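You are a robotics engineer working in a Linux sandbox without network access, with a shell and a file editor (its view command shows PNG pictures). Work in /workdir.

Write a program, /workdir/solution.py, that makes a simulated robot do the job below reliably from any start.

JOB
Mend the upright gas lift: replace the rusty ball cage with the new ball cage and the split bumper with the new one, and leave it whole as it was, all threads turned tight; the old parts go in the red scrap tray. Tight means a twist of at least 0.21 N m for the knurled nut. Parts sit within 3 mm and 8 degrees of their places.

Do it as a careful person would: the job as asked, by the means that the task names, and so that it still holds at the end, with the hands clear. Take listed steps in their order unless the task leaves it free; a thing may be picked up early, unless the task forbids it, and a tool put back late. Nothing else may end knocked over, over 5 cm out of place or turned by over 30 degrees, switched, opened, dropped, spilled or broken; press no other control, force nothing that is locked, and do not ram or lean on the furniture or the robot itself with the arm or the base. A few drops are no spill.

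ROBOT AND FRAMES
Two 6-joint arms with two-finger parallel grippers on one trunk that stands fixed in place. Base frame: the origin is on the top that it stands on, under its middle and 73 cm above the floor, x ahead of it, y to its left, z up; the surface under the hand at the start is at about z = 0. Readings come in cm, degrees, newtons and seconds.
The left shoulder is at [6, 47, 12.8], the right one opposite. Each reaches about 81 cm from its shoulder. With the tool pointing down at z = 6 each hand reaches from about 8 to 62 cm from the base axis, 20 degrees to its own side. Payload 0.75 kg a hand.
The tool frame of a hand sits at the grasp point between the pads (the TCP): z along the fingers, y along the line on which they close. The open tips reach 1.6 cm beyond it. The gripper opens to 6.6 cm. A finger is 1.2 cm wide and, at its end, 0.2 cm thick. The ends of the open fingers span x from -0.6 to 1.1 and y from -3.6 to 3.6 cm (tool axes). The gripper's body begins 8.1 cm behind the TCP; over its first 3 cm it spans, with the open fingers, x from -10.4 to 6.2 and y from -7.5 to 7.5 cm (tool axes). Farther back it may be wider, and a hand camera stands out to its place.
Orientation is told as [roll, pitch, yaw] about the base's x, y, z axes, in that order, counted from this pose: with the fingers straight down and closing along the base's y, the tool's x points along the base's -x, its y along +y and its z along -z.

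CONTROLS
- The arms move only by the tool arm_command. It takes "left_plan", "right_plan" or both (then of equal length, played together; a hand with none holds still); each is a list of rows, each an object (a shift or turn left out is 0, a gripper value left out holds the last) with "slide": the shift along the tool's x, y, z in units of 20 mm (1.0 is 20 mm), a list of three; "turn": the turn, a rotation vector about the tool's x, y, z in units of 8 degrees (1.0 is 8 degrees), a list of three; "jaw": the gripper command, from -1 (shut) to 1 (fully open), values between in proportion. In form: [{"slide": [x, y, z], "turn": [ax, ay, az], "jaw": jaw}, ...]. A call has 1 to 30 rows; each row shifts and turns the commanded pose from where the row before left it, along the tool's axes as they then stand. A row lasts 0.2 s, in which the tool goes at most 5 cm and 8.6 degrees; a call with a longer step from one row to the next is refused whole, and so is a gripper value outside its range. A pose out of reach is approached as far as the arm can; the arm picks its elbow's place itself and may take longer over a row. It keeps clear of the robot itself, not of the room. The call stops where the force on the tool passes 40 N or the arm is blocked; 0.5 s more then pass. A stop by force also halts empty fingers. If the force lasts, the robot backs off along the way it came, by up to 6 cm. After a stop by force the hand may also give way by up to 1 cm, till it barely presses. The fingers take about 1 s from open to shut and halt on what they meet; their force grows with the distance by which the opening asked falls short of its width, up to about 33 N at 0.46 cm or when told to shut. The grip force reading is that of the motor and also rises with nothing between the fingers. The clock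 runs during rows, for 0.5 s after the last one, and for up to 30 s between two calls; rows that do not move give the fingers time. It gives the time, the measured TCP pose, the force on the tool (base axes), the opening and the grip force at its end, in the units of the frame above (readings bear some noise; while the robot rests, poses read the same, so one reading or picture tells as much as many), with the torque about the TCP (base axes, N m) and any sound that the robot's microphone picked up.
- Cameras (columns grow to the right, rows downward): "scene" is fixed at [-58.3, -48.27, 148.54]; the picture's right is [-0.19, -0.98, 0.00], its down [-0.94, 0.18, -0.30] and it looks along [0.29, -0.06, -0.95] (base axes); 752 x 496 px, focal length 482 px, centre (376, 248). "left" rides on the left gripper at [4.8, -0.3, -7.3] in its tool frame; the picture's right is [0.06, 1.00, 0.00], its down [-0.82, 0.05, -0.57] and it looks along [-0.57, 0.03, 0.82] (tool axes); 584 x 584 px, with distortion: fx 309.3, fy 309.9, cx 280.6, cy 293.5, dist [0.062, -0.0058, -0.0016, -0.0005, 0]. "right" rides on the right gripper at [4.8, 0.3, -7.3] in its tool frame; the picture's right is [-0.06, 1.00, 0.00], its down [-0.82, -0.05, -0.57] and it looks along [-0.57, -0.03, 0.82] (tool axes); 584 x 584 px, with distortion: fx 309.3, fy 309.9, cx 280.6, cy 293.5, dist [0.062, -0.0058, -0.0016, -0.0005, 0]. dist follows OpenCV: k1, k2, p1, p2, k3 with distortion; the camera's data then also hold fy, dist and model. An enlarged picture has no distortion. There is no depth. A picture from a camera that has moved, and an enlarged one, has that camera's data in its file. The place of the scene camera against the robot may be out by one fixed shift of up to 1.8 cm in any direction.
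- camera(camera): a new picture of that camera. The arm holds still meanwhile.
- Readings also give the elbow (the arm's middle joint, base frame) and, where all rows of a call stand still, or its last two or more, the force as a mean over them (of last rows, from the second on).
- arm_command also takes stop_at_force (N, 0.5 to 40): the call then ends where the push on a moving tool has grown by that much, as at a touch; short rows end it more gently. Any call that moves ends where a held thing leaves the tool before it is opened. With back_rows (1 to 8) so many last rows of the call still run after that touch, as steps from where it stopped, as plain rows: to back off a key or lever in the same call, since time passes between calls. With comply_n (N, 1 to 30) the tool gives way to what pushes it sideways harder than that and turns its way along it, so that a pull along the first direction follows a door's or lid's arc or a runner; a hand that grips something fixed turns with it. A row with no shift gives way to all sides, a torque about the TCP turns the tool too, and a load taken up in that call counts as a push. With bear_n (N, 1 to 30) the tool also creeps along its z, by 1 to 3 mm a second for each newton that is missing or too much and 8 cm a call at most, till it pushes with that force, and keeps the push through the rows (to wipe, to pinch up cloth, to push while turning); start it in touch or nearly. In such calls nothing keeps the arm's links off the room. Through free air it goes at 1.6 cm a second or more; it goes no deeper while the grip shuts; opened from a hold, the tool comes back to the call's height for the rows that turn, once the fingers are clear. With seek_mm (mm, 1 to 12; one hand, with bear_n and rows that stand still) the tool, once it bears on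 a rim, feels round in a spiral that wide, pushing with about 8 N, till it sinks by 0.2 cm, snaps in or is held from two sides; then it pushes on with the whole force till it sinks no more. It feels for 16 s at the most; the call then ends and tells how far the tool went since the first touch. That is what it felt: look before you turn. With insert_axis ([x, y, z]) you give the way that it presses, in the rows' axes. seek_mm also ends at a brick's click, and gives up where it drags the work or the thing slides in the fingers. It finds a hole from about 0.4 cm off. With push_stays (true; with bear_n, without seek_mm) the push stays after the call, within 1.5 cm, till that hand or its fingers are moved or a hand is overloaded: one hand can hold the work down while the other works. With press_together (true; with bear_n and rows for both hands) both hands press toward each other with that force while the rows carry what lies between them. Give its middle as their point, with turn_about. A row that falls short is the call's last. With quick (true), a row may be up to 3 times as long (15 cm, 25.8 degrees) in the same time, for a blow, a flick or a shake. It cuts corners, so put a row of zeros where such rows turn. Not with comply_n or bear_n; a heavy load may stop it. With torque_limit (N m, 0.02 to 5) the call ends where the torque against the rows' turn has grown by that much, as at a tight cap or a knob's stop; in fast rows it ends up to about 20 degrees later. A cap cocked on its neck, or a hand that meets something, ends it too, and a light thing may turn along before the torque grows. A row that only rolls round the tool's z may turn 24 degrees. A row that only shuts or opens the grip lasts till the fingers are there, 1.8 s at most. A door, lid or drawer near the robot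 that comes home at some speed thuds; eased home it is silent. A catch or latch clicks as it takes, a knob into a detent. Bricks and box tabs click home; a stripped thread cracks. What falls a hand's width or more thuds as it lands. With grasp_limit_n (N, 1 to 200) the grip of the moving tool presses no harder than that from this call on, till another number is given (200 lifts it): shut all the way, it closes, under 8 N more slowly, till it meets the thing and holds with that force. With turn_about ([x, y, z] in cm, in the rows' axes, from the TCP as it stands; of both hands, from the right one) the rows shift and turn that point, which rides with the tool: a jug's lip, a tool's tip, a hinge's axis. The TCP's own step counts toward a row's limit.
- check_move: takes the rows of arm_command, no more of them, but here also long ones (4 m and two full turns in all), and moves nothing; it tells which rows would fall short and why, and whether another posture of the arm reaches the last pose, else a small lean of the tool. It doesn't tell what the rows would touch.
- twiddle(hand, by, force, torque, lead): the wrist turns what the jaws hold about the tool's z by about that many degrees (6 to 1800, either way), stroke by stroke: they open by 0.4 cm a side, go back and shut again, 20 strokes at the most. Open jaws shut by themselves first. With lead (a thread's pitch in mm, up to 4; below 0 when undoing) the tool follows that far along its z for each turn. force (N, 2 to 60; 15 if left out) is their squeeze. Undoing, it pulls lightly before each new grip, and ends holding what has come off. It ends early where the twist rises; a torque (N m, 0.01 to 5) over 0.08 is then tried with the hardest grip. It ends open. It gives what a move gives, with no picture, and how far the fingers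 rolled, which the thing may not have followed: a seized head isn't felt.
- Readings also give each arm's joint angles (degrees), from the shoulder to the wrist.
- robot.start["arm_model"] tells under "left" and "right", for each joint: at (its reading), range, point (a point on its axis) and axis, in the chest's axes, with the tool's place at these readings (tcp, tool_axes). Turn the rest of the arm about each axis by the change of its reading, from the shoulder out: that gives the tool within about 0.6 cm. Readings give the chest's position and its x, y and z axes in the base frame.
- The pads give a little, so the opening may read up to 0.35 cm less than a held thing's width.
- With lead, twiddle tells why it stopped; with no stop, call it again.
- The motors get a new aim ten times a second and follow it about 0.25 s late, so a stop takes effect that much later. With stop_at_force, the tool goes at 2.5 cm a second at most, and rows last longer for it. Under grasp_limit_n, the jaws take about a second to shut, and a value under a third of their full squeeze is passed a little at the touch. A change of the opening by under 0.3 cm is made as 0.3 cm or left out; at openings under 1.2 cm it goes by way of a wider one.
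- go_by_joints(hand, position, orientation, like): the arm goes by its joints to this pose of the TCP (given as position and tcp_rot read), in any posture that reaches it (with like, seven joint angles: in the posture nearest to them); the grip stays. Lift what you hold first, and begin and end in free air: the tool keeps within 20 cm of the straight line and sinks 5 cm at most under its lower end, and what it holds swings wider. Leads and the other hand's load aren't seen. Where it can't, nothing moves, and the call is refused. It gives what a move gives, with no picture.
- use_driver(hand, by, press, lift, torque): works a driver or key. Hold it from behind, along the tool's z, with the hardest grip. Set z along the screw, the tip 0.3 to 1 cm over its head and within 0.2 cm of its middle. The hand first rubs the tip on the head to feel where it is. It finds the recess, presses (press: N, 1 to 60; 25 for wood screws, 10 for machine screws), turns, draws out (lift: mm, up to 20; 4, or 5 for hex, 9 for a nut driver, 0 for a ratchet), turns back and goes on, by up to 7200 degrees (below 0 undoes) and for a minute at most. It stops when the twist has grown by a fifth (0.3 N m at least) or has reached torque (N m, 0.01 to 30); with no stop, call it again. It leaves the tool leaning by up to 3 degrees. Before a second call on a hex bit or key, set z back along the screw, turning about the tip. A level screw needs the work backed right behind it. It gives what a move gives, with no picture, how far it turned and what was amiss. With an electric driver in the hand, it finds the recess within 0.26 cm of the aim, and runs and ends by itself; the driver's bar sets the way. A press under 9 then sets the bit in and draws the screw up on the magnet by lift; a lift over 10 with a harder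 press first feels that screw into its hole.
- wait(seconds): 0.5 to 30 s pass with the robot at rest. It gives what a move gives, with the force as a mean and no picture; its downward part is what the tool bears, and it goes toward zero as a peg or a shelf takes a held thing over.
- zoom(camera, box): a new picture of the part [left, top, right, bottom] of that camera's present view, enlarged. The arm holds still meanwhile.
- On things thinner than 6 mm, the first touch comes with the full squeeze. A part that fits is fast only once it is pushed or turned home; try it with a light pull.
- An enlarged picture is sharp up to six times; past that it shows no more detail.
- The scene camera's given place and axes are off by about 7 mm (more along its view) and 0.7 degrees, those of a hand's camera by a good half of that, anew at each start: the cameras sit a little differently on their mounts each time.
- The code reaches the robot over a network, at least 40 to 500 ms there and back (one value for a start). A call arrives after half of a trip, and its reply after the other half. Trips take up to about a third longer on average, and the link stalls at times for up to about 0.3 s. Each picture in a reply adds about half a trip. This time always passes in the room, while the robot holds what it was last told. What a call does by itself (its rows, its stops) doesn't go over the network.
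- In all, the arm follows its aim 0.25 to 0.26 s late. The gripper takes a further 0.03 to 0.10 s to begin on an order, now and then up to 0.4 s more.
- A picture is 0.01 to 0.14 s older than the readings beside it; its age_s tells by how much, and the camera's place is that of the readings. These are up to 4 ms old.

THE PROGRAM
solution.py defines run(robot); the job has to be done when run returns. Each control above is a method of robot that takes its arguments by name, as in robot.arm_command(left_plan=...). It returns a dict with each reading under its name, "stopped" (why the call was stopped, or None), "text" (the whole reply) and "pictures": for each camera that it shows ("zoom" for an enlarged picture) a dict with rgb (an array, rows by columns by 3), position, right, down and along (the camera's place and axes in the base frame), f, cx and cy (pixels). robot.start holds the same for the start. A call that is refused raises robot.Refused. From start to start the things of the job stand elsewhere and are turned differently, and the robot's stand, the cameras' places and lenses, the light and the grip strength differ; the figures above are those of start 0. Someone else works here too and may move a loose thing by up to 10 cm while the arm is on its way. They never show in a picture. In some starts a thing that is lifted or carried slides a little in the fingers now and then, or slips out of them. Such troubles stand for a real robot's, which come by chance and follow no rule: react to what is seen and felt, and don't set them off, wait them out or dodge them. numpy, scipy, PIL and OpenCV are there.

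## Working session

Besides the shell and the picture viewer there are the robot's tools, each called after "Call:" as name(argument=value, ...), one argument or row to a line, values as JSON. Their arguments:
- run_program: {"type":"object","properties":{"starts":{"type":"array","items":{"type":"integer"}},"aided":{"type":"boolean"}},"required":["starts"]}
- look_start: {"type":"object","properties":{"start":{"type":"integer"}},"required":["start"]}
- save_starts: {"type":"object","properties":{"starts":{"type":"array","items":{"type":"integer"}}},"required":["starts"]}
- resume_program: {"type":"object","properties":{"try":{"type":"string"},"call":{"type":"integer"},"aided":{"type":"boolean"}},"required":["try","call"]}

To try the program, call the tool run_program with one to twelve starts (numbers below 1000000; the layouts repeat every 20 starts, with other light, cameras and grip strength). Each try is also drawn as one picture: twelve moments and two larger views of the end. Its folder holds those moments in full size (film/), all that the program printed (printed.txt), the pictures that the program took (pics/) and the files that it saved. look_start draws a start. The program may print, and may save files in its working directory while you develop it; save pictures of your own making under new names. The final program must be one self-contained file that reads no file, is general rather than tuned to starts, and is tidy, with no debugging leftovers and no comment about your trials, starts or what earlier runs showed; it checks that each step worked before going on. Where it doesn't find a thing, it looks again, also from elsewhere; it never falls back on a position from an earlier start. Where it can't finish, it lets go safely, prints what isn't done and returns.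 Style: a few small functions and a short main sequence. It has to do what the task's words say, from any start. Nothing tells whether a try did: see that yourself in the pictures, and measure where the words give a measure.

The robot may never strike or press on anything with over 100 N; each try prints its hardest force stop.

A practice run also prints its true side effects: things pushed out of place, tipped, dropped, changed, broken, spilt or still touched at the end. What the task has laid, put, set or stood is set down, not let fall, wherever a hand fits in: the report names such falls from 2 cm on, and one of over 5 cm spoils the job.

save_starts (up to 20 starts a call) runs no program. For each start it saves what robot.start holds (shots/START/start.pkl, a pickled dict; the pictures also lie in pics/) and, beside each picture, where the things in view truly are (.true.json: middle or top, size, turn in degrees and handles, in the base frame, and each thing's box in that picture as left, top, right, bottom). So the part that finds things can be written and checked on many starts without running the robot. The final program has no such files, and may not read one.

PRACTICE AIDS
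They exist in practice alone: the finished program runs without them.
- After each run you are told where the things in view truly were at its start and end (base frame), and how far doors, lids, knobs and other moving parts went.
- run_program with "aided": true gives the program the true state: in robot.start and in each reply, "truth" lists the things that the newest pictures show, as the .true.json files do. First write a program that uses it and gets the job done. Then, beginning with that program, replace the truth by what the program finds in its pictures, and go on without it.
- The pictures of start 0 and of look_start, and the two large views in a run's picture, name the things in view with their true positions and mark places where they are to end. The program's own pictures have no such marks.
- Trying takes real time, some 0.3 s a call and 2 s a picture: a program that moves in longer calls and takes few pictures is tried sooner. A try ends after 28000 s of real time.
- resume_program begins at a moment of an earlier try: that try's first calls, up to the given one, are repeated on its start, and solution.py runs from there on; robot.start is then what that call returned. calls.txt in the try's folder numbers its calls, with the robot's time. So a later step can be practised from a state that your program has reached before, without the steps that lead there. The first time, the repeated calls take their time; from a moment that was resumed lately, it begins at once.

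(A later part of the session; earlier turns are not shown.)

View /workdir/m.png

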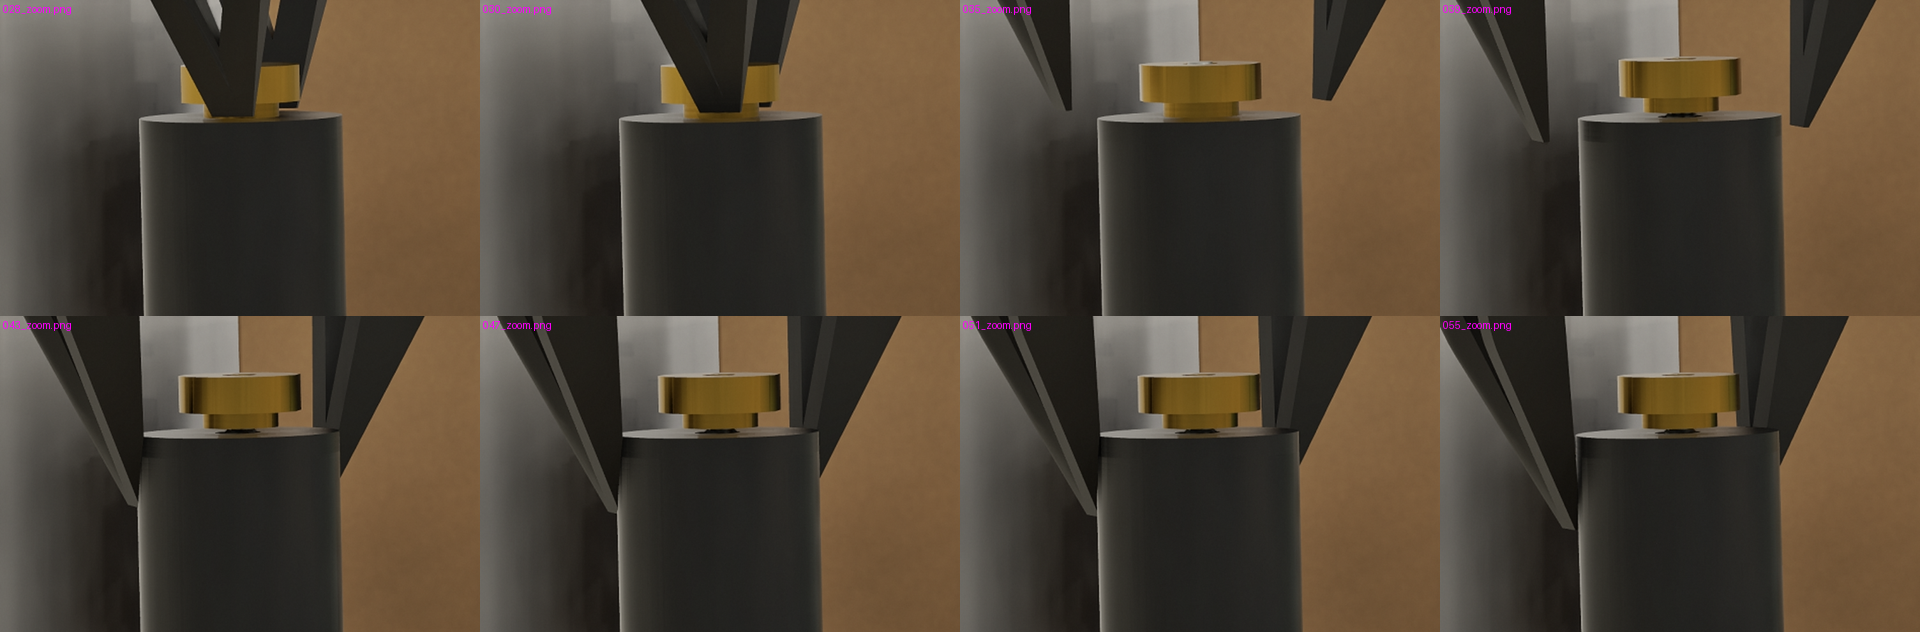

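```bash
cd /workdir && ls && ls dev runs && cat dev/core.py
```

```text
a1.py
dev
m.png
m_scene.png
mont.py
pics
runs
shots
solution.py
start0
t002.png
t003.png
t004.png
t005.png
dev:
B.py
a2.py
a3.py
a4.py
a5.py
a6.py
base.py
cal.pkl
core.py
debug.py
e1.py
e2.py
e3.py
e4.py
kin.py
kin_part.py
vis0.py

runs:
002_start8
003_start8
004_start0
004_start8
005_start0
006_start0
007_start0
008_start8
import cv2
import numpy as np
from scipy.optimize import least_squares
from scipy.spatial.transform import Rotation

UP = np.array([0.0, 0.0, 1.0])
TOOL_DOWN = np.diag([-1.0, 1.0, -1.0])
JOINTS = [0, 1, 3, 4, 5, 6]
TIP = 1.6
OPEN = 6.6
BOARD = 1.2


class Trouble(Exception):
    """A step that could not be done."""


def spin(vector):
    return Rotation.from_rotvec(vector, degrees=True).as_matrix()


def turn_between(start, end):
    return Rotation.from_matrix(end @ start.T).as_rotvec(degrees=True)


def attitude(roll=0.0, pitch=0.0, yaw=0.0):
    return Rotation.from_euler("xyz", [roll, pitch, yaw], degrees=True).as_matrix() @ TOOL_DOWN


class View:
    """A picture together with the pose of the camera that took it."""

    def __init__(self, picture, eye, axes):
        self.rgb, self.eye, self.axes = picture["rgb"], eye, axes
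        self.focal = np.array([picture["f"], picture.get("fy", picture["f"])])
        self.centre = np.array([picture["cx"], picture["cy"]]) - 0.5
        self.dist = np.array(picture.get("dist", np.zeros(5)), float)
        self.smooth = cv2.GaussianBlur(self.rgb.astype(np.float32) / 255, (0, 0), 0.7)
        self.masked = np.zeros(self.rgb.shape[:2], np.uint8)

    def project(self, points):
        local = (points - self.eye) @ self.axes
        depth = np.maximum(local[..., 2], 0.35 * np.linalg.norm(local, axis=-1))
        x, y = local[..., 0] / depth, local[..., 1] / depth
        k1, k2, p1, p2, k3 = self.dist
        rr = x * x + y * y
        gain = 1 + rr * (k1 + rr * (k2 + rr * k3))
        bent = [x * gain + 2 * p1 * x * y + p2 * (rr + 2 * x * x), y * gain + 2 * p2 * x * y + p1 * (rr + 2 * y * y)]
        return np.stack(bent, -1) * self.focal + self.centre

    def sample(self, pixels, image=None, border=0):
        pixels = pixels.astype(np.float32)
        image = self.smooth if image is None else image
        return cv2.remap(image, pixels[..., 0], pixels[..., 1], cv2.INTER_LINEAR, borderValue=border)

    def sees(self, pixels):
        return self.sample(pixels, self.masked, 255) == 0

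    def normals(self, points, tangents):
        pixels = self.project(points)
        along = self.project(points + 0.01 * tangents) - pixels
        along /= np.linalg.norm(along, axis=-1, keepdims=True) + 1e-9
        return pixels, along[..., ::-1] * [1, -1]

    def edges(self, pixels, normals, reach):
        """The strongest edge near each pixel along its normal: its place, its strength, and whether it is in view."""
        steps = np.arange(-reach - 1, reach + 1.01, 0.5)
        line = pixels[:, None] + normals[:, None] * steps[:, None]
        colours = self.sample(line)
        slope = np.linalg.norm(colours[:, 2:] - colours[:, :-2], axis=2)
        before, here, after = slope[:, :-2], slope[:, 1:-1], slope[:, 2:]
        peaks = here * ((here >= before) & (here >= after))
        best = np.arange(len(pixels)), np.argmax(peaks * np.exp(-0.5 * (steps[2:-2] / reach) ** 2), 1)
        bend = np.minimum(before[best] - 2 * here[best] + after[best], -1e-9)
        shift = steps[2:-2][best[1]] + np.clip(0.25 * (before[best] - after[best]) / bend, -0.25, 0.25)
        return pixels + normals * shift[:, None], peaks[best], self.sees(line).all(1)


def hidden(points, eye, radius, low, high):
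    """Which points an upright cylinder on the z axis hides from the eye."""
    ray = eye - points
    ends = (np.array([[low + 0.02], [high]]) - points[:, 2]) / ray[:, 2]
    first, last = np.maximum(ends.min(0), 1e-3), np.minimum(ends.max(0), 1)
    nearest = np.clip(-(points[:, :2] * ray[:, :2]).sum(1) / (ray[:, :2] ** 2).sum(1), first, last)
    return (last > first) & (np.linalg.norm(points[:, :2] + nearest[:, None] * ray[:, :2], axis=1) < radius)


def outline(shape, eye):
    """Points and tangents of the visible edges of a stack of drums (radius, bottom, top, rounding, bore)."""
    angle = np.linspace(0, 2 * np.pi, 72, endpoint=False)
    out = np.c_[np.cos(angle), np.sin(angle), 0 * angle]
    around = np.cross(UP, out)
    points, tangents = [], []
    for index, (radius, low, high, rounding, bore) in enumerate(shape):
        facing = out @ eye > radius
        found = []
        for height, side, keep in ((high, 1, ~facing | (rounding == 0)), (low, -1, facing)):
            core = out * (radius - rounding) + UP * (height - side * rounding)
            ray = eye - core
            slant = np.clip(side * (np.arctan2(ray[:, 2], (ray * out).sum(1)) - np.pi / 2), 0, np.pi / 2)[:, None]
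            found.append(((core + rounding * (out * np.cos(slant) + side * UP * np.sin(slant)))[keep], around[keep]))
        if bore:
            found.append(((out * bore + UP * high)[::2], around[::2]))
        if np.hypot(*eye[:2]) > radius:
            heights = np.arange(low + rounding + 0.1, high - rounding - 0.05, 0.25)
            for side in (1, -1):
                bearing = np.arctan2(eye[1], eye[0]) + side * np.arccos(radius / np.hypot(*eye[:2]))
                flank = radius * np.array([np.cos(bearing), np.sin(bearing), 0]) + heights[:, None] * UP
                found.append((flank, np.tile(UP, (len(flank), 1))))
        for edge, tangent in found:
            shown = np.ones(len(edge), bool)
            for other, drum in enumerate(shape):
                if other != index:
                    shown &= ~hidden(edge, eye, drum[0] + 0.04, drum[1], drum[2])
            points.append(edge[shown])
            tangents.append(tangent[shown])
    return np.vstack(points), np.vstack(tangents)


def finger_edges(gap, lengths):
    """Outer edge, tip and inner edge of each finger in the tool frame, as (start, direction, stations)."""
    for side in (1, -1):
        mirror = np.array([1, side, 1])
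        yield np.array([0.815, gap / 2 + 0.38, TIP]) * mirror, np.array([0.19, 0.476, -1]) * mirror, lengths
        yield np.array([0.815, gap / 2, TIP]) * mirror, np.array([-0.94, 0, 0]), np.linspace(0.15, 0.85, len(lengths))
        yield np.array([-0.125, gap / 2, TIP]) * mirror, np.array([-0.39, 0.115, -1]) * mirror, lengths


def finger_outline(gap):
    edges = list(finger_edges(gap, np.linspace(0.15, 1.5, 22)))
    return (np.vstack([start + at[:, None] * way for start, way, at in edges]),
            np.vstack([np.tile(way, (len(at), 1)) for _, way, at in edges]))


def fit(view, model, place, axes, spread, reaches=(8, 5, 3, 2, 2)):
    """Moves a model's edges onto the picture's. spread: doubt of its turn (degrees) and shift (cm), in room axes.
    Returns its place, its axes, and the share of its edges in view that match."""
    state, spread = np.zeros(6), np.array(spread, float)

    def posed(change):
        return place + change[3:], spin(change[:3]) @ axes

    def pixels_at(change):
        origin, frame = posed(change)
        return view.project(origin + points @ frame.T)

    for reach in reaches:
        origin, frame = posed(state)
        points, tangents = model(frame.T @ (view.eye - origin))
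        pixels, normals = view.normals(origin + points @ frame.T, tangents @ frame.T)
        targets, strength, seen = view.edges(pixels, normals, reach)
        slopes = np.array([((pixels_at(state + step) - pixels) * normals).sum(1) for step in np.eye(6) * 1e-3]).T * 1e3
        for _ in range(4):
            miss = ((pixels_at(state) - targets) * normals).sum(1)
            weight = seen * np.clip(strength / 0.04 - 0.2, 0, 1) / (1 + (miss / (0.3 * reach)) ** 2) ** 2
            normal = slopes.T @ (weight[:, None] * slopes) + np.diag(spread ** -2)
            state -= np.linalg.solve(normal, slopes.T @ (weight * miss) + state / spread ** 2)
    good = seen & (abs(miss) < 1) & (strength > 0.012)
    return *posed(state), good.sum() / max(seen.sum(), 0.5 * len(seen))


def best_shift(view, model, place, axes, shifts, turns=None):
    """Of many shifts (and small turns) of a model, the index of the one whose edges cross most contrast."""
    points, tangents = model(axes.T @ (view.eye - place))
    keep = slice(None, None, max(1, len(points) // 150))
    arms, tangents = points[keep] @ axes.T, tangents[keep] @ axes.T
    _, normals = view.normals(place + arms, tangents)
    moved = place + arms + shifts[:, None]
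    if turns is not None:
        moved = moved + np.cross(np.radians(turns)[:, None], arms)
    pixels = view.project(moved)
    contrast = np.linalg.norm(view.sample(pixels + 2 * normals) - view.sample(pixels - 2 * normals), axis=2)
    inside = view.sees(pixels + 2 * normals) & view.sees(pixels - 2 * normals)
    return np.argmax((np.sqrt(np.minimum(contrast, 0.3)) * inside).sum(1))


def grid(*spans):
    """All combinations of values within each (half width, step)."""
    axes = [np.arange(-round(half / step), round(half / step) + 1) * step for half, step in spans]
    return np.stack(np.meshgrid(*axes, indexing="ij"), -1).reshape(-1, len(spans))


class Arm:
    """One arm: its kinematics, the calibration of its joints and camera, and motion against joint friction."""

    FRICTION = np.array([0.36, 0.55, 0.45, 0.25, 0.28, 0.4])

    def __init__(self, robot, hand):
        self.robot, self.hand = robot, hand
        model, chest = robot.start["arm_model"][hand], np.array(robot.start["chest position"])
        self.home = np.array(model["at"])[JOINTS]
        self.pivots = np.array(model["point"])[JOINTS] + chest
        self.hinges = np.array(model["axis"])[JOINTS]
        self.home_pose = np.array(model["tcp"]) + chest, Rotation.from_matrix(np.array(model["tool_axes"]).T).as_matrix()
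        self.offset = np.zeros(6)
        self.sag = np.array([0, -0.35, -0.1, 0, 0, 0])
        self.read(robot.start)
        self.aim = self.angles.copy()
        picture = robot.start["pictures"][hand]
        place, axes = self.forward(self.angles)[:2]
        lens = Rotation.from_matrix(np.array([picture["right"], picture["down"], picture["along"]]).T).as_matrix()
        self.mount = axes.T @ (picture["position"] - place), axes.T @ lens

    def forward(self, angles):
        axes, shift, hinges, pivots = np.eye(3), np.zeros(3), [], []
        for hinge, pivot, turn in zip(self.hinges, self.pivots, spin(self.hinges * (angles - self.home)[:, None])):
            hinges.append(axes @ hinge)
            pivots.append(axes @ pivot + shift)
            shift, axes = shift + axes @ (pivot - turn @ pivot), axes @ turn
        place = axes @ self.home_pose[0] + shift
        jacobian = np.vstack([np.radians(np.cross(hinges, place - np.array(pivots))).T, np.array(hinges).T])
        return place, axes @ self.home_pose[1], jacobian

    def inverse(self, place, axes, angles):
        for _ in range(40):
            at, frame, jacobian = self.forward(angles)
            miss = np.r_[place - at, turn_between(frame, axes)]
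            if abs(miss).max() < 1e-4:
                return angles
            step = np.linalg.lstsq(jacobian, miss, rcond=None)[0]
            angles = angles + step * min(1, 15 / abs(step).max())
        raise Trouble("a place is out of the arm's reach")

    def read(self, reply):
        self.reply = reply
        rough = np.array(reply[self.hand + "_joint angles"])[JOINTS]
        self.angles = self.inverse(np.array(reply[self.hand + "_position"]), attitude(*reply[self.hand + "_tcp_rot"]), rough)
        self.place, self.axes = self.forward(self.angles + self.offset)[:2]
        self.gap = reply[self.hand + "_finger_gap"]
        return reply

    def call(self, control, **arguments):
        return self.read(getattr(self.robot, control)(**arguments))

    def send(self, aims, **options):
        """Plays a list of joint aims as rows. False if the call was stopped."""
        for first in range(0, len(aims), 30):
            rows, (place, axes, _) = [], self.forward(self.aim)
            for self.aim in aims[first:first + 30]:
                at, frame, _ = self.forward(self.aim)
                rows.append({"slide": (axes.T @ (at - place) / 2).tolist(), "turn": (axes.T @ turn_between(axes, frame) / 8).tolist()})
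                place, axes = at, frame
            if self.call("arm_command", **{self.hand + "_plan": rows}, **options)["stopped"]:
                self.aim = self.angles.copy()
                return False
        return True

    def move(self, place, axes=None, step=2.5, learn=True, **options):
        """Goes in a straight line, leading each joint by its friction."""
        axes = self.axes if axes is None else axes
        turn = turn_between(self.axes, axes)
        count = int(np.ceil(max(np.linalg.norm(place - self.place) / step, np.linalg.norm(turn) / 6, 1)))
        shares = np.arange(1, count + 1) / count
        if count > 2:
            shares = np.r_[shares[:-1], 1 - 0.5 / count, 1 - 0.15 / count, 1]
        path, angles = [], self.angles + self.offset
        for share in shares:
            angles = self.inverse(self.place + share * (place - self.place), spin(share * turn) @ self.axes, angles)
            path.append(angles - self.offset)
        start, anchor, way, aims = self.angles, self.angles, np.zeros(6), []
        for angles in path:
            moving = abs(angles - anchor) > 0.08
            way, anchor = np.where(moving, np.sign(angles - anchor), way), np.where(moving, angles, anchor)
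            aims.append(angles + self.sag + way * self.FRICTION)
        done = self.send(aims + aims[-1:], **options)
        if done and learn:
            slid = (way != 0) & (abs(self.angles - start) > 0.3)
            self.sag = self.sag + 0.6 * slid * (path[-1] - self.angles)
        return done

    def settle(self, place, sideways=0.06, upward=0.1, tries=8):
        """Nudges the three big joints till the tool is at the place."""
        for _ in range(tries):
            miss = place - self.place
            if np.hypot(*miss[:2]) < sideways and abs(miss[2]) < upward:
                return True
            jacobian = self.forward(self.angles + self.offset)[2]
            nudge = np.r_[np.linalg.solve(jacobian[:3, :3], miss), 0, 0, 0]
            way = np.sign(nudge) * (abs(nudge) > [0.03, 0.08, 0.1, 1, 1, 1])
            goal = self.angles + nudge * abs(way)
            self.send([goal + self.sag + way * self.FRICTION] * 2)
            self.sag = self.sag + 0.6 * abs(way) * np.clip(goal - self.angles, -0.4, 0.4)
        return False

    def jaws(self, gap, **options):
        return self.call("arm_command", **{self.hand + "_plan": [{"jaw": max(-1.0, min(1.0, 2 * gap / OPEN - 1))}]}, **options)

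    def look(self, picture=None):
        picture = picture or self.robot.camera(camera=self.hand)["pictures"][self.hand]
        view = View(picture, self.place + self.axes @ self.mount[0], self.axes @ self.mount[1])
        edges = [start + at[:, None] * way for start, way, at in finger_edges(self.gap, np.linspace(0, 7, 8))]
        for outer, tip, inner in (edges[:3], edges[3:]):
            corners = view.project(self.place + np.vstack([outer[::-1], tip[:1], inner]) @ self.axes.T)
            cv2.fillPoly(view.masked, [corners.round().astype(np.int32)], 255)
        view.masked = cv2.dilate(view.masked, np.ones((5, 5), np.uint8))
        return view

    def calibrate_camera(self):
        """Finds where the camera sits against the open fingers, from their outline in its picture."""
        view = self.look()
        view.masked[:] = 0
        edges = finger_outline(self.gap)
        shifts = grid((1.4, 0.1), (1.2, 0.1), (1.4, 0.2)) @ self.axes.T
        place = self.place + shifts[best_shift(view, lambda eye: edges, self.place, self.axes, shifts)]
        place, axes, match = fit(view, lambda eye: edges, place, self.axes, [0.8] * 3 + [1] * 3, (5, 3, 2, 2))
        if match > 0.8:
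            self.mount = axes.T @ (view.eye - place), axes.T @ view.axes
        return match > 0.8
```

```bash
cd /workdir && cat dev/e4.py && cat dev/debug.py && cat dev/vis0.py
```

```text
FOOT=[(6,.1,1.6,.2,0),(2.6,1.4,4.75,.2,0)]
TUBE=[(2.5,6,16.8,0,0)]
NUT=[(1.47,17.2,18.1,0,0)]
def solid(shape): return lambda eye: outline(shape,eye)
def first_sight(view,xy):
    m=solid(FOOT+TUBE+NUT);place=np.r_[xy,BOARD]
    sh=grid((4,.2),(4,.2),(0,1))
    place=place+sh[best_shift(view,solid(FOOT[:1]),place,np.eye(3),sh)]
    tn=grid((7,.5),(7,.5),(0,1))
    place,axes,_=fit(view,solid(FOOT[:1]),place,np.eye(3),[.1,.1,.1,2,2,2])
    axes=spin(tn[best_shift(view,m,place,axes,tn*0,tn)])
    return fit(view,m,place,axes,[3,3,.01,1,1,1])
def calibrate(arm,sights):
    def miss(x):
        r=[x[:6]/[.8,.8,.8,3,3,3]]
        for q,pt,ax in sights:
            p,R,_=arm.forward(q+x[:6]); r+=[(p+R@pt-x[6:])/.07,((R@ax)[:2])/np.radians(.15)]
        return np.concatenate(r)
    p,R,_=arm.forward(sights[0][0])
    o=least_squares(miss,np.r_[arm.offset,p+R@sights[0][1]],loss='soft_l1')
    arm.offset=o.x[:6];arm.read(arm.reply);P('cal',o.x,'res',o.fun[6:])
    return o.x[6:]-12*UP
def setup(robot):
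    global L,Rr
    L=Arm(robot,'left');Rr=Arm(robot,'right')
    Rr.move(np.array([22,-30,28.]),attitude())
    xy=np.array(REC.truth['piston stand']['centre'][:2])
    L.move(L.place+2*UP);L.move(np.r_[xy+[-2,0],29],attitude())
    P('mount',L.calibrate_camera(),L.mount[0])
    sights=[]
    for i,d in enumerate(([0,0,0],[-3,6,-4],[-3,-5,-4],[0,0,-5])):
        if i: L.move(stand+[-1,0,28]+d,attitude())
        v=L.look()
        p,a,m=first_sight(v,xy) if i==0 else fit(v,solid(FOOT+TUBE+NUT),stand,np.eye(3),[1,1,.01,1,1,1],(14,8,5,3,2,2))
        P('stand',p,turn_between(np.eye(3),a),m)
        sights.append((L.angles,L.axes.T@(p+12*a[:,2]-L.place),L.axes.T@a[:,2]))
        stand=calibrate(L,sights)
    return stand
def zoom(arm,X,w):
    v=arm.look();u=v.project(np.array(X));s=w*309/np.linalg.norm(X-v.eye)
    REC.zoom(camera=arm.hand,box=[int(max(0,u[0]-s)),int(max(0,u[1]-s)),int(u[0]+s),int(u[1]+s)])
def side(X,w):
    p=REC.start['pictures']['scene'];d=np.array(X)-p['position'];u=p['cx']+p['f']*d@p['right']/(d@p['along']);v=p['cy']+p['f']*d@p['down']/(d@p['along']);s=w*p['f']/np.linalg.norm(d)
    u+=2.6*p['f']/np.linalg.norm(d)
    REC.zoom(camera='scene',box=[int(u-s*1.5),int(v-s),int(u+s*1.5),int(v+s)])
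def run(robot):
    stand=setup(robot)
    L.move(stand+[0,0,22.5],attitude());S(L)
    p,a,m=fit(L.look(),solid(FOOT+TUBE+NUT),stand,np.eye(3),[1,1,.01,1,1,1]);P('stand',p,turn_between(np.eye(3),a),m)
    top=p+a[:,2]*17.0
    L.jaws(4.4)
    L.move(top+(TIP+.5)*UP,attitude(),step=1);S(L);P(L.settle(top+(TIP+.05)*UP));S(L);side(top,4)
    L.jaws(0);S(L);T('nut','stand','tube');side(top,4)
    for i in range(6):
        o=L.call('twiddle',hand='left',by=-360,force=30,torque=.6,lead=-1.25);S(L,'tw');P(o['text'].split('\n')[-1]);L.look();T('nut','stand','tube');side(top,4)
        if L.gap<3.2:break


# ---------------------------------------------------------------- development harness
import pickle, time, traceback, os
from PIL import Image
np.set_printoptions(precision=2, suppress=True, linewidth=220)
OUT = open('out.txt', 'w')
def P(*a):
    print(' '.join(' '.join(str(x).split()) if isinstance(x, np.ndarray) else ('%.2f' % x if isinstance(x, float) else str(x)) for x in a), file=OUT, flush=True)
class Rec:
    def __init__(s, robot):
        s.r = robot; s.start = robot.start; s.Refused = robot.Refused; s.log = [('start', {}, robot.start)]; s.n = 0; s.truth = {}
        s.note(robot.start)
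    def note(s, o):
        for t in o.get('truth', []):
            if 'centre' in t: s.truth[t['name']] = t
    def __getattr__(s, n):
        def f(**k):
            o = getattr(s.r, n)(**k); s.n += 1; s.note(o)
            s.log.append((n, k, {a: b for a, b in o.items() if a != 'pictures'}))
            if o.get('stopped'): P('  #%d' % s.n, n, 'STOPPED', o['stopped'])
            extra = [a for a in o if not a.startswith(('left', 'right', 'chest')) and a not in ('stopped', 'text', 'time', 'truth', 'pictures', 'taken')]
            if extra: P('  #%d' % s.n, n, {a: o[a] for a in extra})
            return o
        return f
def T(*names):
    P('  truth', [(t['name'], t['centre'], t['yaw'], t['tilt']) for k, t in REC.truth.items() if any(n in k for n in names)])
def S(arm, tag=''):
    r = arm.reply
    P(' ', tag, '#%d' % REC.n, 't', r['time'], 'at', arm.place, 'tilt', turn_between(TOOL_DOWN, arm.axes), 'gap', arm.gap, r[arm.hand + '_grip_force'], 'F', r[arm.hand + '_contact_force'], 'M', r[arm.hand + '_moment'], 'sag', arm.sag)
os.makedirs('dbg', exist_ok=True)
_fit = fit; NFIT = [0]; DRAW = [True]
def fit(view, model, place, axes, spread, *a, **k):
    out = _fit(view, model, place, axes, spread, *a, **k)
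    if DRAW[0]:
        if not hasattr(view, 'im'): view.im = view.rgb.copy(); view.im[view.masked > 0, 2] = 90; view.name = 'dbg/%03d.jpg' % REC.n
        pts, tg = model(out[1].T @ (view.eye - out[0]))
        px, nr = view.normals(out[0] + pts @ out[1].T, tg @ out[1].T)
        t, g, seen = view.edges(px, nr, 2)
        for u, ok, s in zip(px, (np.linalg.norm(t - px, axis=1) < 1) & (g > .012), seen):
            if 0 <= u[0] < view.im.shape[1] - 1 and 0 <= u[1] < view.im.shape[0] - 1:
                view.im[int(u[1] + .5), int(u[0] + .5)] = (0, 0, 255) if not s else (0, 255, 0) if ok else (255, 0, 0)
        Image.fromarray(view.im).save(view.name, quality=92, subsampling=0)
    return out
_run = run
def run(robot):
    global REC
    REC = Rec(robot)
    try: _run(REC)
    except Exception: P(traceback.format_exc()); raise
    finally: pickle.dump(REC.log, open('log.pkl', 'wb'))
import numpy as np, cv2, pickle, json
from scipy.spatial.transform import Rotation as Rot
from scipy.ndimage import map_coordinates
np.set_printoptions(precision=2,suppress=True,linewidth=200)
class View:
    def __init__(s,pic):
        s.rgb=pic['rgb']; s.C=np.array(pic['position'],float)
        s.R=Rot.from_matrix(np.array([pic['right'],pic['down'],pic['along']]).T).as_matrix()
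        s.f=np.array([pic['f'],pic.get('fy',pic['f'])]); s.c=np.array([pic['cx'],pic['cy']])-.5; s.k=np.array(pic.get('dist',np.zeros(5)))
        s.img=cv2.GaussianBlur(np.sqrt(s.rgb.astype(np.float32)/255),(0,0),.7)
    def proj(s,X):
        c=(X-s.C)@s.R; x,y=c[...,0]/c[...,2],c[...,1]/c[...,2]; r=x*x+y*y; k=s.k; g=1+r*(k[0]+r*(k[1]+r*k[4]))
        return np.stack([x*g+2*k[2]*x*y+k[3]*(r+2*x*x),y*g+k[2]*(r+2*y*y)+2*k[3]*x*y],-1)*s.f+s.c
    def ray(s,uv):
        K=np.array([[s.f[0],0,s.c[0]],[0,s.f[1],s.c[1]],[0,0,1]])
        n=cv2.undistortPoints(np.array(uv,float).reshape(-1,1,2),K,s.k)[:,0]
        return np.c_[n,np.ones(len(n))]@s.R.T
    def plane(s,uv,z):
        d=s.ray(uv); return s.C+d*((z-s.C[2])/d[:,2])[:,None]
def outline(cyls,eye,n=90):
    """cyls: (r,z0,z1,fillet,flags). eye in model frame. returns points, tangents, ids"""
    a=np.linspace(0,2*np.pi,n,endpoint=False); er=np.c_[np.cos(a),np.sin(a),0*a]; et=np.c_[-np.sin(a),np.cos(a),0*a]; ez=np.array([0,0,1.])
    P=[];T=[];I=[]
    for i,(r,z0,z1,fil,fl) in enumerate(cyls):
        front=er@eye>r
        for z,sg,keep,tag in ((z1,1,(~front if 't' in fl else front&False)|(front if 'T' in fl else front&False),0),(z0,-1,front if 'b' in fl else front&False,1)):
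            c=er*(r-fil)+ez*(z-sg*fil); d=eye-c
            A,B=(d*er).sum(1),d[:,2]
            th=np.arctan2(B,A)-np.pi/2 if eye[2]>z else np.arctan2(B,A)+np.pi/2
            th=np.where(front&(sg>0),np.pi/4,np.clip(sg*th,0,np.pi/2)*sg)
            P.append((c+fil*(er*np.cos(th)[:,None]+ez*np.sin(th)[:,None]))[keep]);T.append(et[keep]);I+=[i*3+tag]*keep.sum()
        d=np.hypot(*eye[:2])
        if 's' in fl and d>r:
            for sg in(1,-1):
                b=np.arctan2(eye[1],eye[0])+sg*np.arccos(r/d); zs=np.linspace(z0+fil+.1,z1-fil-.1,max(2,int((z1-z0)*3)))
                P.append(np.c_[zs*0+r*np.cos(b),zs*0+r*np.sin(b),zs]);T.append(np.tile(ez,(len(zs),1)));I+=[i*3+2]*len(zs)
    P=np.vstack(P);T=np.vstack(T);I=np.array(I)
    vis=np.ones(len(P),bool)
    for i,c in enumerate(cyls): vis&=(I//3==i)|~hidden(P,eye,c[0]*1.03+.02,c[1],c[2])
    return P[vis],T[vis],I[vis]
def hidden(P,eye,r,z0,z1):
    d=eye-P; t0=(z0+.02-P[:,2])/d[:,2];t1=(z1-P[:,2])/d[:,2]
    lo=np.maximum(np.minimum(t0,t1),1e-3);hi=np.minimum(np.maximum(t0,t1),1)
    t=np.clip(-(P[:,:2]*d[:,:2]).sum(1)/(d[:,:2]**2).sum(1),lo,hi)
    return (hi>lo)&(np.linalg.norm(P[:,:2]+t[:,None]*d[:,:2],axis=1)<r)
def search(v,uv,nrm,w,mask=None):
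    s=np.arange(-w-1,w+1.01,.5); q=uv[:,None]+nrm[:,None]*s[None,:,None]
    im=cv2.remap(v.img,q[...,0].astype(np.float32),q[...,1].astype(np.float32),cv2.INTER_LINEAR)
    g=np.linalg.norm(im[:,2:]-im[:,:-2],axis=2); s=s[1:-1]
    sc=g*np.exp(-.5*(s/w)**2); pk=(g[:,1:-1]>=g[:,2:])&(g[:,1:-1]>=g[:,:-2])
    k=np.argmax(sc[:,1:-1]*pk,1)+1; i=np.arange(len(k))
    a,b,c=g[i,k-1],g[i,k],g[i,k+1]
    off=s[k]+.5*np.clip(.5*(a-c)/np.minimum(a-2*b+c,-1e-9),-.5,.5)
    H,W=v.img.shape[:2]
    ok=(q[...,0].min(1)>0)&(q[...,0].max(1)<W-1)&(q[...,1].min(1)>0)&(q[...,1].max(1)<H-1)&(b>.012)&pk.any(1)
    if mask is not None: ok&=cv2.remap(mask,q[...,0].astype(np.float32),q[...,1].astype(np.float32),cv2.INTER_NEAREST).max(1)==0
    return off,b,ok
def fitcam(v,things,ws=(12,8,5,3,2,2),sig=(5,5,5,2,2,2),mask=None):
    """adjust the camera pose so that things [(xy,cyls)] match"""
    x=np.zeros(6);C0,R0=v.C.copy(),v.R.copy();sig=np.array(sig,float)
    def setp(x): v.C=C0+x[3:];v.R=Rot.from_rotvec(x[:3],degrees=True).as_matrix()@R0
    for w in ws:
        P=[];T=[];I=[]
        for j,(xy,cy) in enumerate(things):
            o=np.r_[xy,0];p,t,i=outline(cy,v.C-o);P.append(p+o);T.append(t);I.append(i+100*j)
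        P=np.vstack(P);T=np.vstack(T);I=np.concatenate(I)
        k=((P-v.C)@v.R[:,2])>.55*np.linalg.norm(P-v.C,axis=1);P,T,I=P[k],T[k],I[k]
        uv=v.proj(P);t=v.proj(P+.01*T)-uv;t/=np.linalg.norm(t,axis=1)[:,None];n=np.c_[t[:,1],-t[:,0]]
        off,g,ok=search(v,uv,n,w,mask)
        tgt=uv+n*off[:,None]
        for _ in range(4):
            r=((v.proj(P)-tgt)*n).sum(1);J=[]
            for d in np.eye(6)*1e-3:
                setp(x+d);J.append((((v.proj(P)-tgt)*n).sum(1)-r)/1e-3)
            J=np.array(J).T;W=ok*np.minimum(g/.05,1)/(1+(r/(.25*w))**2)**2
            x=x-np.linalg.solve(J.T@(W[:,None]*J)+np.diag(1/sig**2),J.T@(W*r)+x/sig**2);setp(x)
    return x,dict(P=P,uv=v.proj(P),r=((v.proj(P)-tgt)*n).sum(1),ok=ok,I=I,tgt=tgt,n=n,T=T)
def draw(v,info,sc=2):
    im=cv2.resize(v.rgb,None,fx=sc,fy=sc,interpolation=cv2.INTER_CUBIC)
    for u,r,ok in zip(info['uv'],info['r'],info['ok']):
        cv2.circle(im,(int(round((u[0]+.5)*sc-.5)),int(round((u[1]+.5)*sc-.5))),1,(0,255,0) if ok and abs(r)<.7 else (255,0,0) if ok else (0,0,255),-1)
    return im
```

View /workdir/start0/pics/000_scene.png

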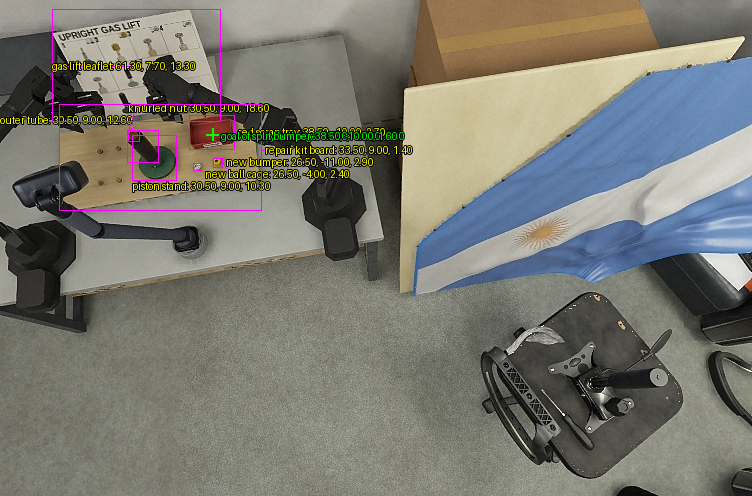

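View /workdir/start0/pics/000_left.png

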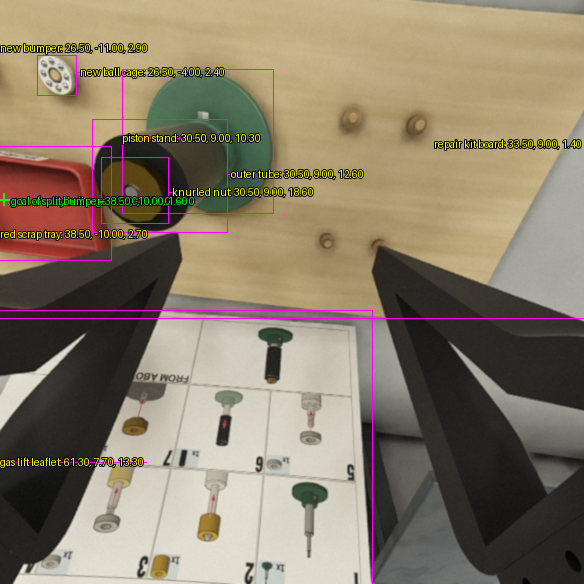

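```bash
cd /workdir && cat runs/008_start8/out.txt && ls runs/008_start8 runs/008_start8/pics runs/008_start8/dbg && cat shots/8/pics/*scene.true.json | head -150; ls shots/8 shots/8/pics; nproc
```

```text
mount True [ 4.74 0.2 -7.05]
stand [31.52 14.56 1.06] [ 1.29 -1.37 -0. ] 0.90
cal [-0. -0.02 -0.02 1.91 -0.26 -0. 30.36 13.48 13.02] res [ 0. -0. -0. -0.02 -0.02]
stand [30.33 13.53 0.96] [ 0.1 -0.13 0. ] 0.91
cal [ 0. 0.11 -0.22 2. -0.19 0.45 30.35 13.44 13.01] res [ 0.03 -0.16 0.29 0.45 0.24 -0.03 0.16 -0.29 -0.45 -0.23]
stand [30.36 13.42 1.04] [-0.22 0.08 0. ] 0.93
cal [-0. 0.29 -0.22 1.94 -0.32 0.51 30.43 13.4 12.9 ] res [-0.02 -0.36 0.1 0.31 -0.19 -0.04 0.1 -0.31 -0.59 -0.66 0.06 0.25 0.2 0.3 1.08]
stand [30.43 13.45 0.91] [ 0.03 -0.09 0. ] 0.89
cal [-0. 0.24 -0.27 1.97 -0.23 0.57 30.4 13.43 12.96] res [-0.02 -0.44 0.1 0.47 -0.13 0.11 -0.07 -0.36 -0.43 -0.58 0.09 0.18 0.22 0.47 1.13 -0.18 0.3 0.03 -0.41 -0.14]
   #12 t 19.60 at [30.54 13.55 23.56] tilt [-0.18 -0.38 0.03] gap 6.60 0.10 F [-7.3, 8.2, -4.6] M [0.02, -0.05, 0.1] sag [-0.16 -0.27 0.13 0.22 0.06 -0.15]
stand [30.39 13.47 0.98] [ 0.07 -0.09 0. ] 0.89
   #15 t 24.20 at [30.44 13.52 20.18] tilt [ 0.13 -0.07 0.25] gap 4.40 0.00 F [4.5, -5.8, 2.6] M [0.01, 0.11, -0.12] sag [-0.16 -0.27 0.27 0.22 -0.1 -0.26]
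True
   #22 t 33.60 at [30.34 13.41 19.55] tilt [ 0.43 0.02 -0.02] gap 4.40 0.10 F [-0.5, 2.1, -4.0] M [0.07, -0.04, 0.09] sag [-0.02 -0.48 -0.04 0.22 -0.1 -0.26]
  #23 zoom {'9.54 times; it has an f, cx and cy of its own': ''}
   #24 t 35.70 at [30.34 13.46 19.62] tilt [ 0.73 0.02 -0.12] gap 2.90 32.70 F [-4.1, 5.4, -0.1] M [-0.03, -0.01, 0.02] sag [-0.02 -0.48 -0.04 0.22 -0.1 -0.26]
  truth [('outer tube', [30.5, 14.0, 12.6], -90.0, 0), ('knurled nut', [30.5, 14.0, 18.6], -90.0, 0), ('piston stand', [30.5, 14.0, 10.3], -90.0, 0)]
  #25 zoom {'9.54 times; it has an f, cx and cy of its own': ''}
  #26 twiddle {'fingers rolled': -214.0, 'strokes': 5}
  tw #26 t 113.50 at [30.41 13.39 19.74] tilt [ -1.16 0.71 121.99] gap 6.58 0.10 F [-0.6, 0.3, -0.1] M [-0.05, -0.06, 0.01] sag [-0.02 -0.48 -0.04 0.22 -0.1 -0.26]
strokes: 5
  truth [('outer tube', [30.5, 14.1, 12.6], 11.0, 0), ('knurled nut', [30.5, 14.0, 18.7], 10.0, 0), ('piston stand', [30.5, 14.0, 10.3], -90.0, 0)]
  #28 zoom {'9.54 times; it has an f, cx and cy of its own': ''}
  #29 twiddle {'fingers rolled': -342.0, 'strokes': 5}
  tw #29 t 199.40 at [30.49 13.4 19. ] tilt [ -0.65 1.39 122.23] gap 6.60 0.10 F [-1.2, 2.1, -1.5] M [-0.06, -0.11, 0.07] sag [-0.02 -0.48 -0.04 0.22 -0.1 -0.26]
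strokes: 5
  truth [('outer tube', [30.5, 14.1, 12.6], 11.0, 0), ('knurled nut', [30.5, 14.0, 18.8], -10.0, 0), ('piston stand', [30.5, 14.0, 10.3], -90.0, 0)]
  #31 zoom {'9.54 times; it has an f, cx and cy of its own': ''}
  #32 twiddle STOPPED the arm has no room for the strokes
  #32 twiddle {'fingers rolled': -34.0, 'strokes': 3}
  tw #32 t 257.40 at [30.66 13.07 17.71] tilt [ -0.66 2.36 122.7 ] gap 4.75 32.80 F [-0.7, -0.7, 4.0] M [0.05, 0.11, -0.13] sag [-0.02 -0.48 -0.04 0.22 -0.1 -0.26]
stopped: the arm has no room for the strokes
  truth [('outer tube', [30.6, 14.1, 12.6], 42.0, 0), ('knurled nut', [30.5, 14.0, 18.8], -10.0, 0), ('piston stand', [30.5, 14.0, 10.3], -90.0, 0)]
  #34 zoom {'9.54 times; it has an f, cx and cy of its own': ''}
  #35 twiddle STOPPED the arm has no room for the strokes
  #35 twiddle {'fingers rolled': -39.0, 'strokes': 3}
  tw #35 t 315.70 at [30.74 12.97 17.59] tilt [ 0.12 2.76 122.99] gap 4.70 32.90 F [0.2, -1.7, 4.3] M [0.03, 0.14, -0.09] sag [-0.02 -0.48 -0.04 0.22 -0.1 -0.26]
stopped: the arm has no room for the strokes
  truth [('outer tube', [30.6, 14.1, 12.6], 90.0, 0), ('knurled nut', [30.5, 14.0, 18.8], -10.0, 0), ('piston stand', [30.5, 14.0, 10.3], -90.0, 0)]
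  #37 zoom {'9.54 times; it has an f, cx and cy of its own': ''}
  #38 twiddle STOPPED the arm has no room for the strokes
  #38 twiddle {'fingers rolled': -3.0, 'strokes': 3}
  tw #38 t 370.70 at [30.92 12.75 17.53] tilt [ 1.49 2.99 123.35] gap 4.58 32.80 F [-0.2, -2.1, 4.5] M [0.08, 0.09, -0.16] sag [-0.02 -0.48 -0.04 0.22 -0.1 -0.26]
stopped: the arm has no room for the strokes
  truth [('outer tube', [30.6, 14.1, 12.6], 91.0, 0), ('knurled nut', [30.5, 14.0, 18.8], -10.0, 0), ('piston stand', [30.5, 14.0, 10.3], -90.0, 0)]
  #40 zoom {'9.54 times; it has an f, cx and cy of its own': ''}
  #41 twiddle STOPPED the arm has no room for the strokes
  #41 twiddle {'fingers rolled': -14.0, 'strokes': 3}
  tw #41 t 427.30 at [31.06 12.73 17.24] tilt [ 2.55 3.67 123.94] gap 4.65 33.10 F [-4.0, 3.5, -0.7] M [-0.1, -0.21, -0.11] sag [-0.02 -0.48 -0.04 0.22 -0.1 -0.26]
stopped: the arm has no room for the strokes
  truth [('outer tube', [30.5, 14.1, 12.6], 101.0, 0), ('knurled nut', [30.5, 14.0, 18.8], -10.0, 0), ('piston stand', [30.5, 14.0, 10.3], -90.0, 0)]
  #43 zoom {'9.54 times; it has an f, cx and cy of its own': ''}
runs/008_start8:
calls.txt
dbg
film
film.png
log.pkl
out.txt
pics
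printed.txt
solution.py

runs/008_start8/dbg:
004.jpg
005.jpg
007.jpg
009.jpg
011.jpg
013.jpg

runs/008_start8/pics:
000_left.json
000_left.png
000_right.json
000_right.png
000_scene.json
000_scene.png
005_left.json
005_left.png
006_left.json
006_left.png
008_left.json
008_left.png
011_left.json
011_left.png
013_left.json
013_left.png
015_left.json
015_left.png
028_zoom.json
028_zoom.png
030_zoom.json
030_zoom.png
034_left.json
034_left.png
035_zoom.json
035_zoom.png
038_left.json
038_left.png
039_zoom.json
039_zoom.png
042_left.json
042_left.png
043_zoom.json
043_zoom.png
046_left.json
046_left.png
047_zoom.json
047_zoom.png
050_left.json
050_left.png
051_zoom.json
051_zoom.png
054_left.json
054_left.png
055_zoom.json
055_zoom.png
{"time_s": 0.0, "things": [{"name": "new bumper", "centre": [26.5, -6.0, 2.9], "size": [2.5, 2.5, 1.8], "yaw": -90.0, "tilt": 0, "foot_top_z": [2.0, 3.8], "box": [318, 310, 332, 322]}, {"name": "new ball cage", "centre": [26.5, 1.0, 2.4], "size": [2.6, 2.6, 0.8], "yaw": -90.0, "tilt": 0, "foot_top_z": [2.0, 2.8], "box": [311, 323, 325, 330]}, {"name": "outer tube", "centre": [30.5, 14.0, 12.6], "size": [5.0, 5.0, 10.8], "yaw": -90.0, "tilt": 0, "foot_top_z": [7.2, 18.0], "box": [257, 242, 292, 316]}, {"name": "knurled nut", "centre": [30.5, 14.0, 18.6], "size": [3.0, 3.0, 1.3], "yaw": -90.0, "tilt": 0, "foot_top_z": [18.0, 19.3], "box": [264, 234, 284, 244]}, {"name": "red scrap tray", "top": [38.5, -5.0, 1.6], "size": [13.4, 9.4], "yaw": -90.0}, {"name": "piston stand", "centre": [30.5, 14.0, 10.3], "size": [12.0, 12.0, 18.2], "yaw": -90.0, "tilt": 0, "foot_top_z": [1.2, 19.4], "box": [236, 234, 316, 362]}, {"name": "red scrap tray", "centre": [38.5, -5.0, 2.7], "size": [14.0, 10.0, 3.0], "yaw": -90.0, "tilt": 0, "foot_top_z": [1.2, 4.2], "box":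 [224, 304, 295, 333]}, {"name": "repair kit board", "centre": [33.5, 14.0, 1.4], "size": [66.0, 30.0, 2.7], "yaw": -90.0, "tilt": 0, "foot_top_z": [0.0, 2.7], "box": [7, 312, 373, 457]}, {"name": "gas lift leaflet", "centre": [60.4, 13.0, 13.3], "size": [42.0, 19.3, 26.5], "yaw": -88.0, "tilt": 0, "foot_top_z": [0.0, 26.5], "box": [0, 187, 203, 401]}]}shots/8:
pics
start.pkl

shots/8/pics:
000_left.json
000_left.png
000_left.true.json
000_right.json
000_right.png
000_right.true.json
000_scene.json
000_scene.png
000_scene.true.json
2
```

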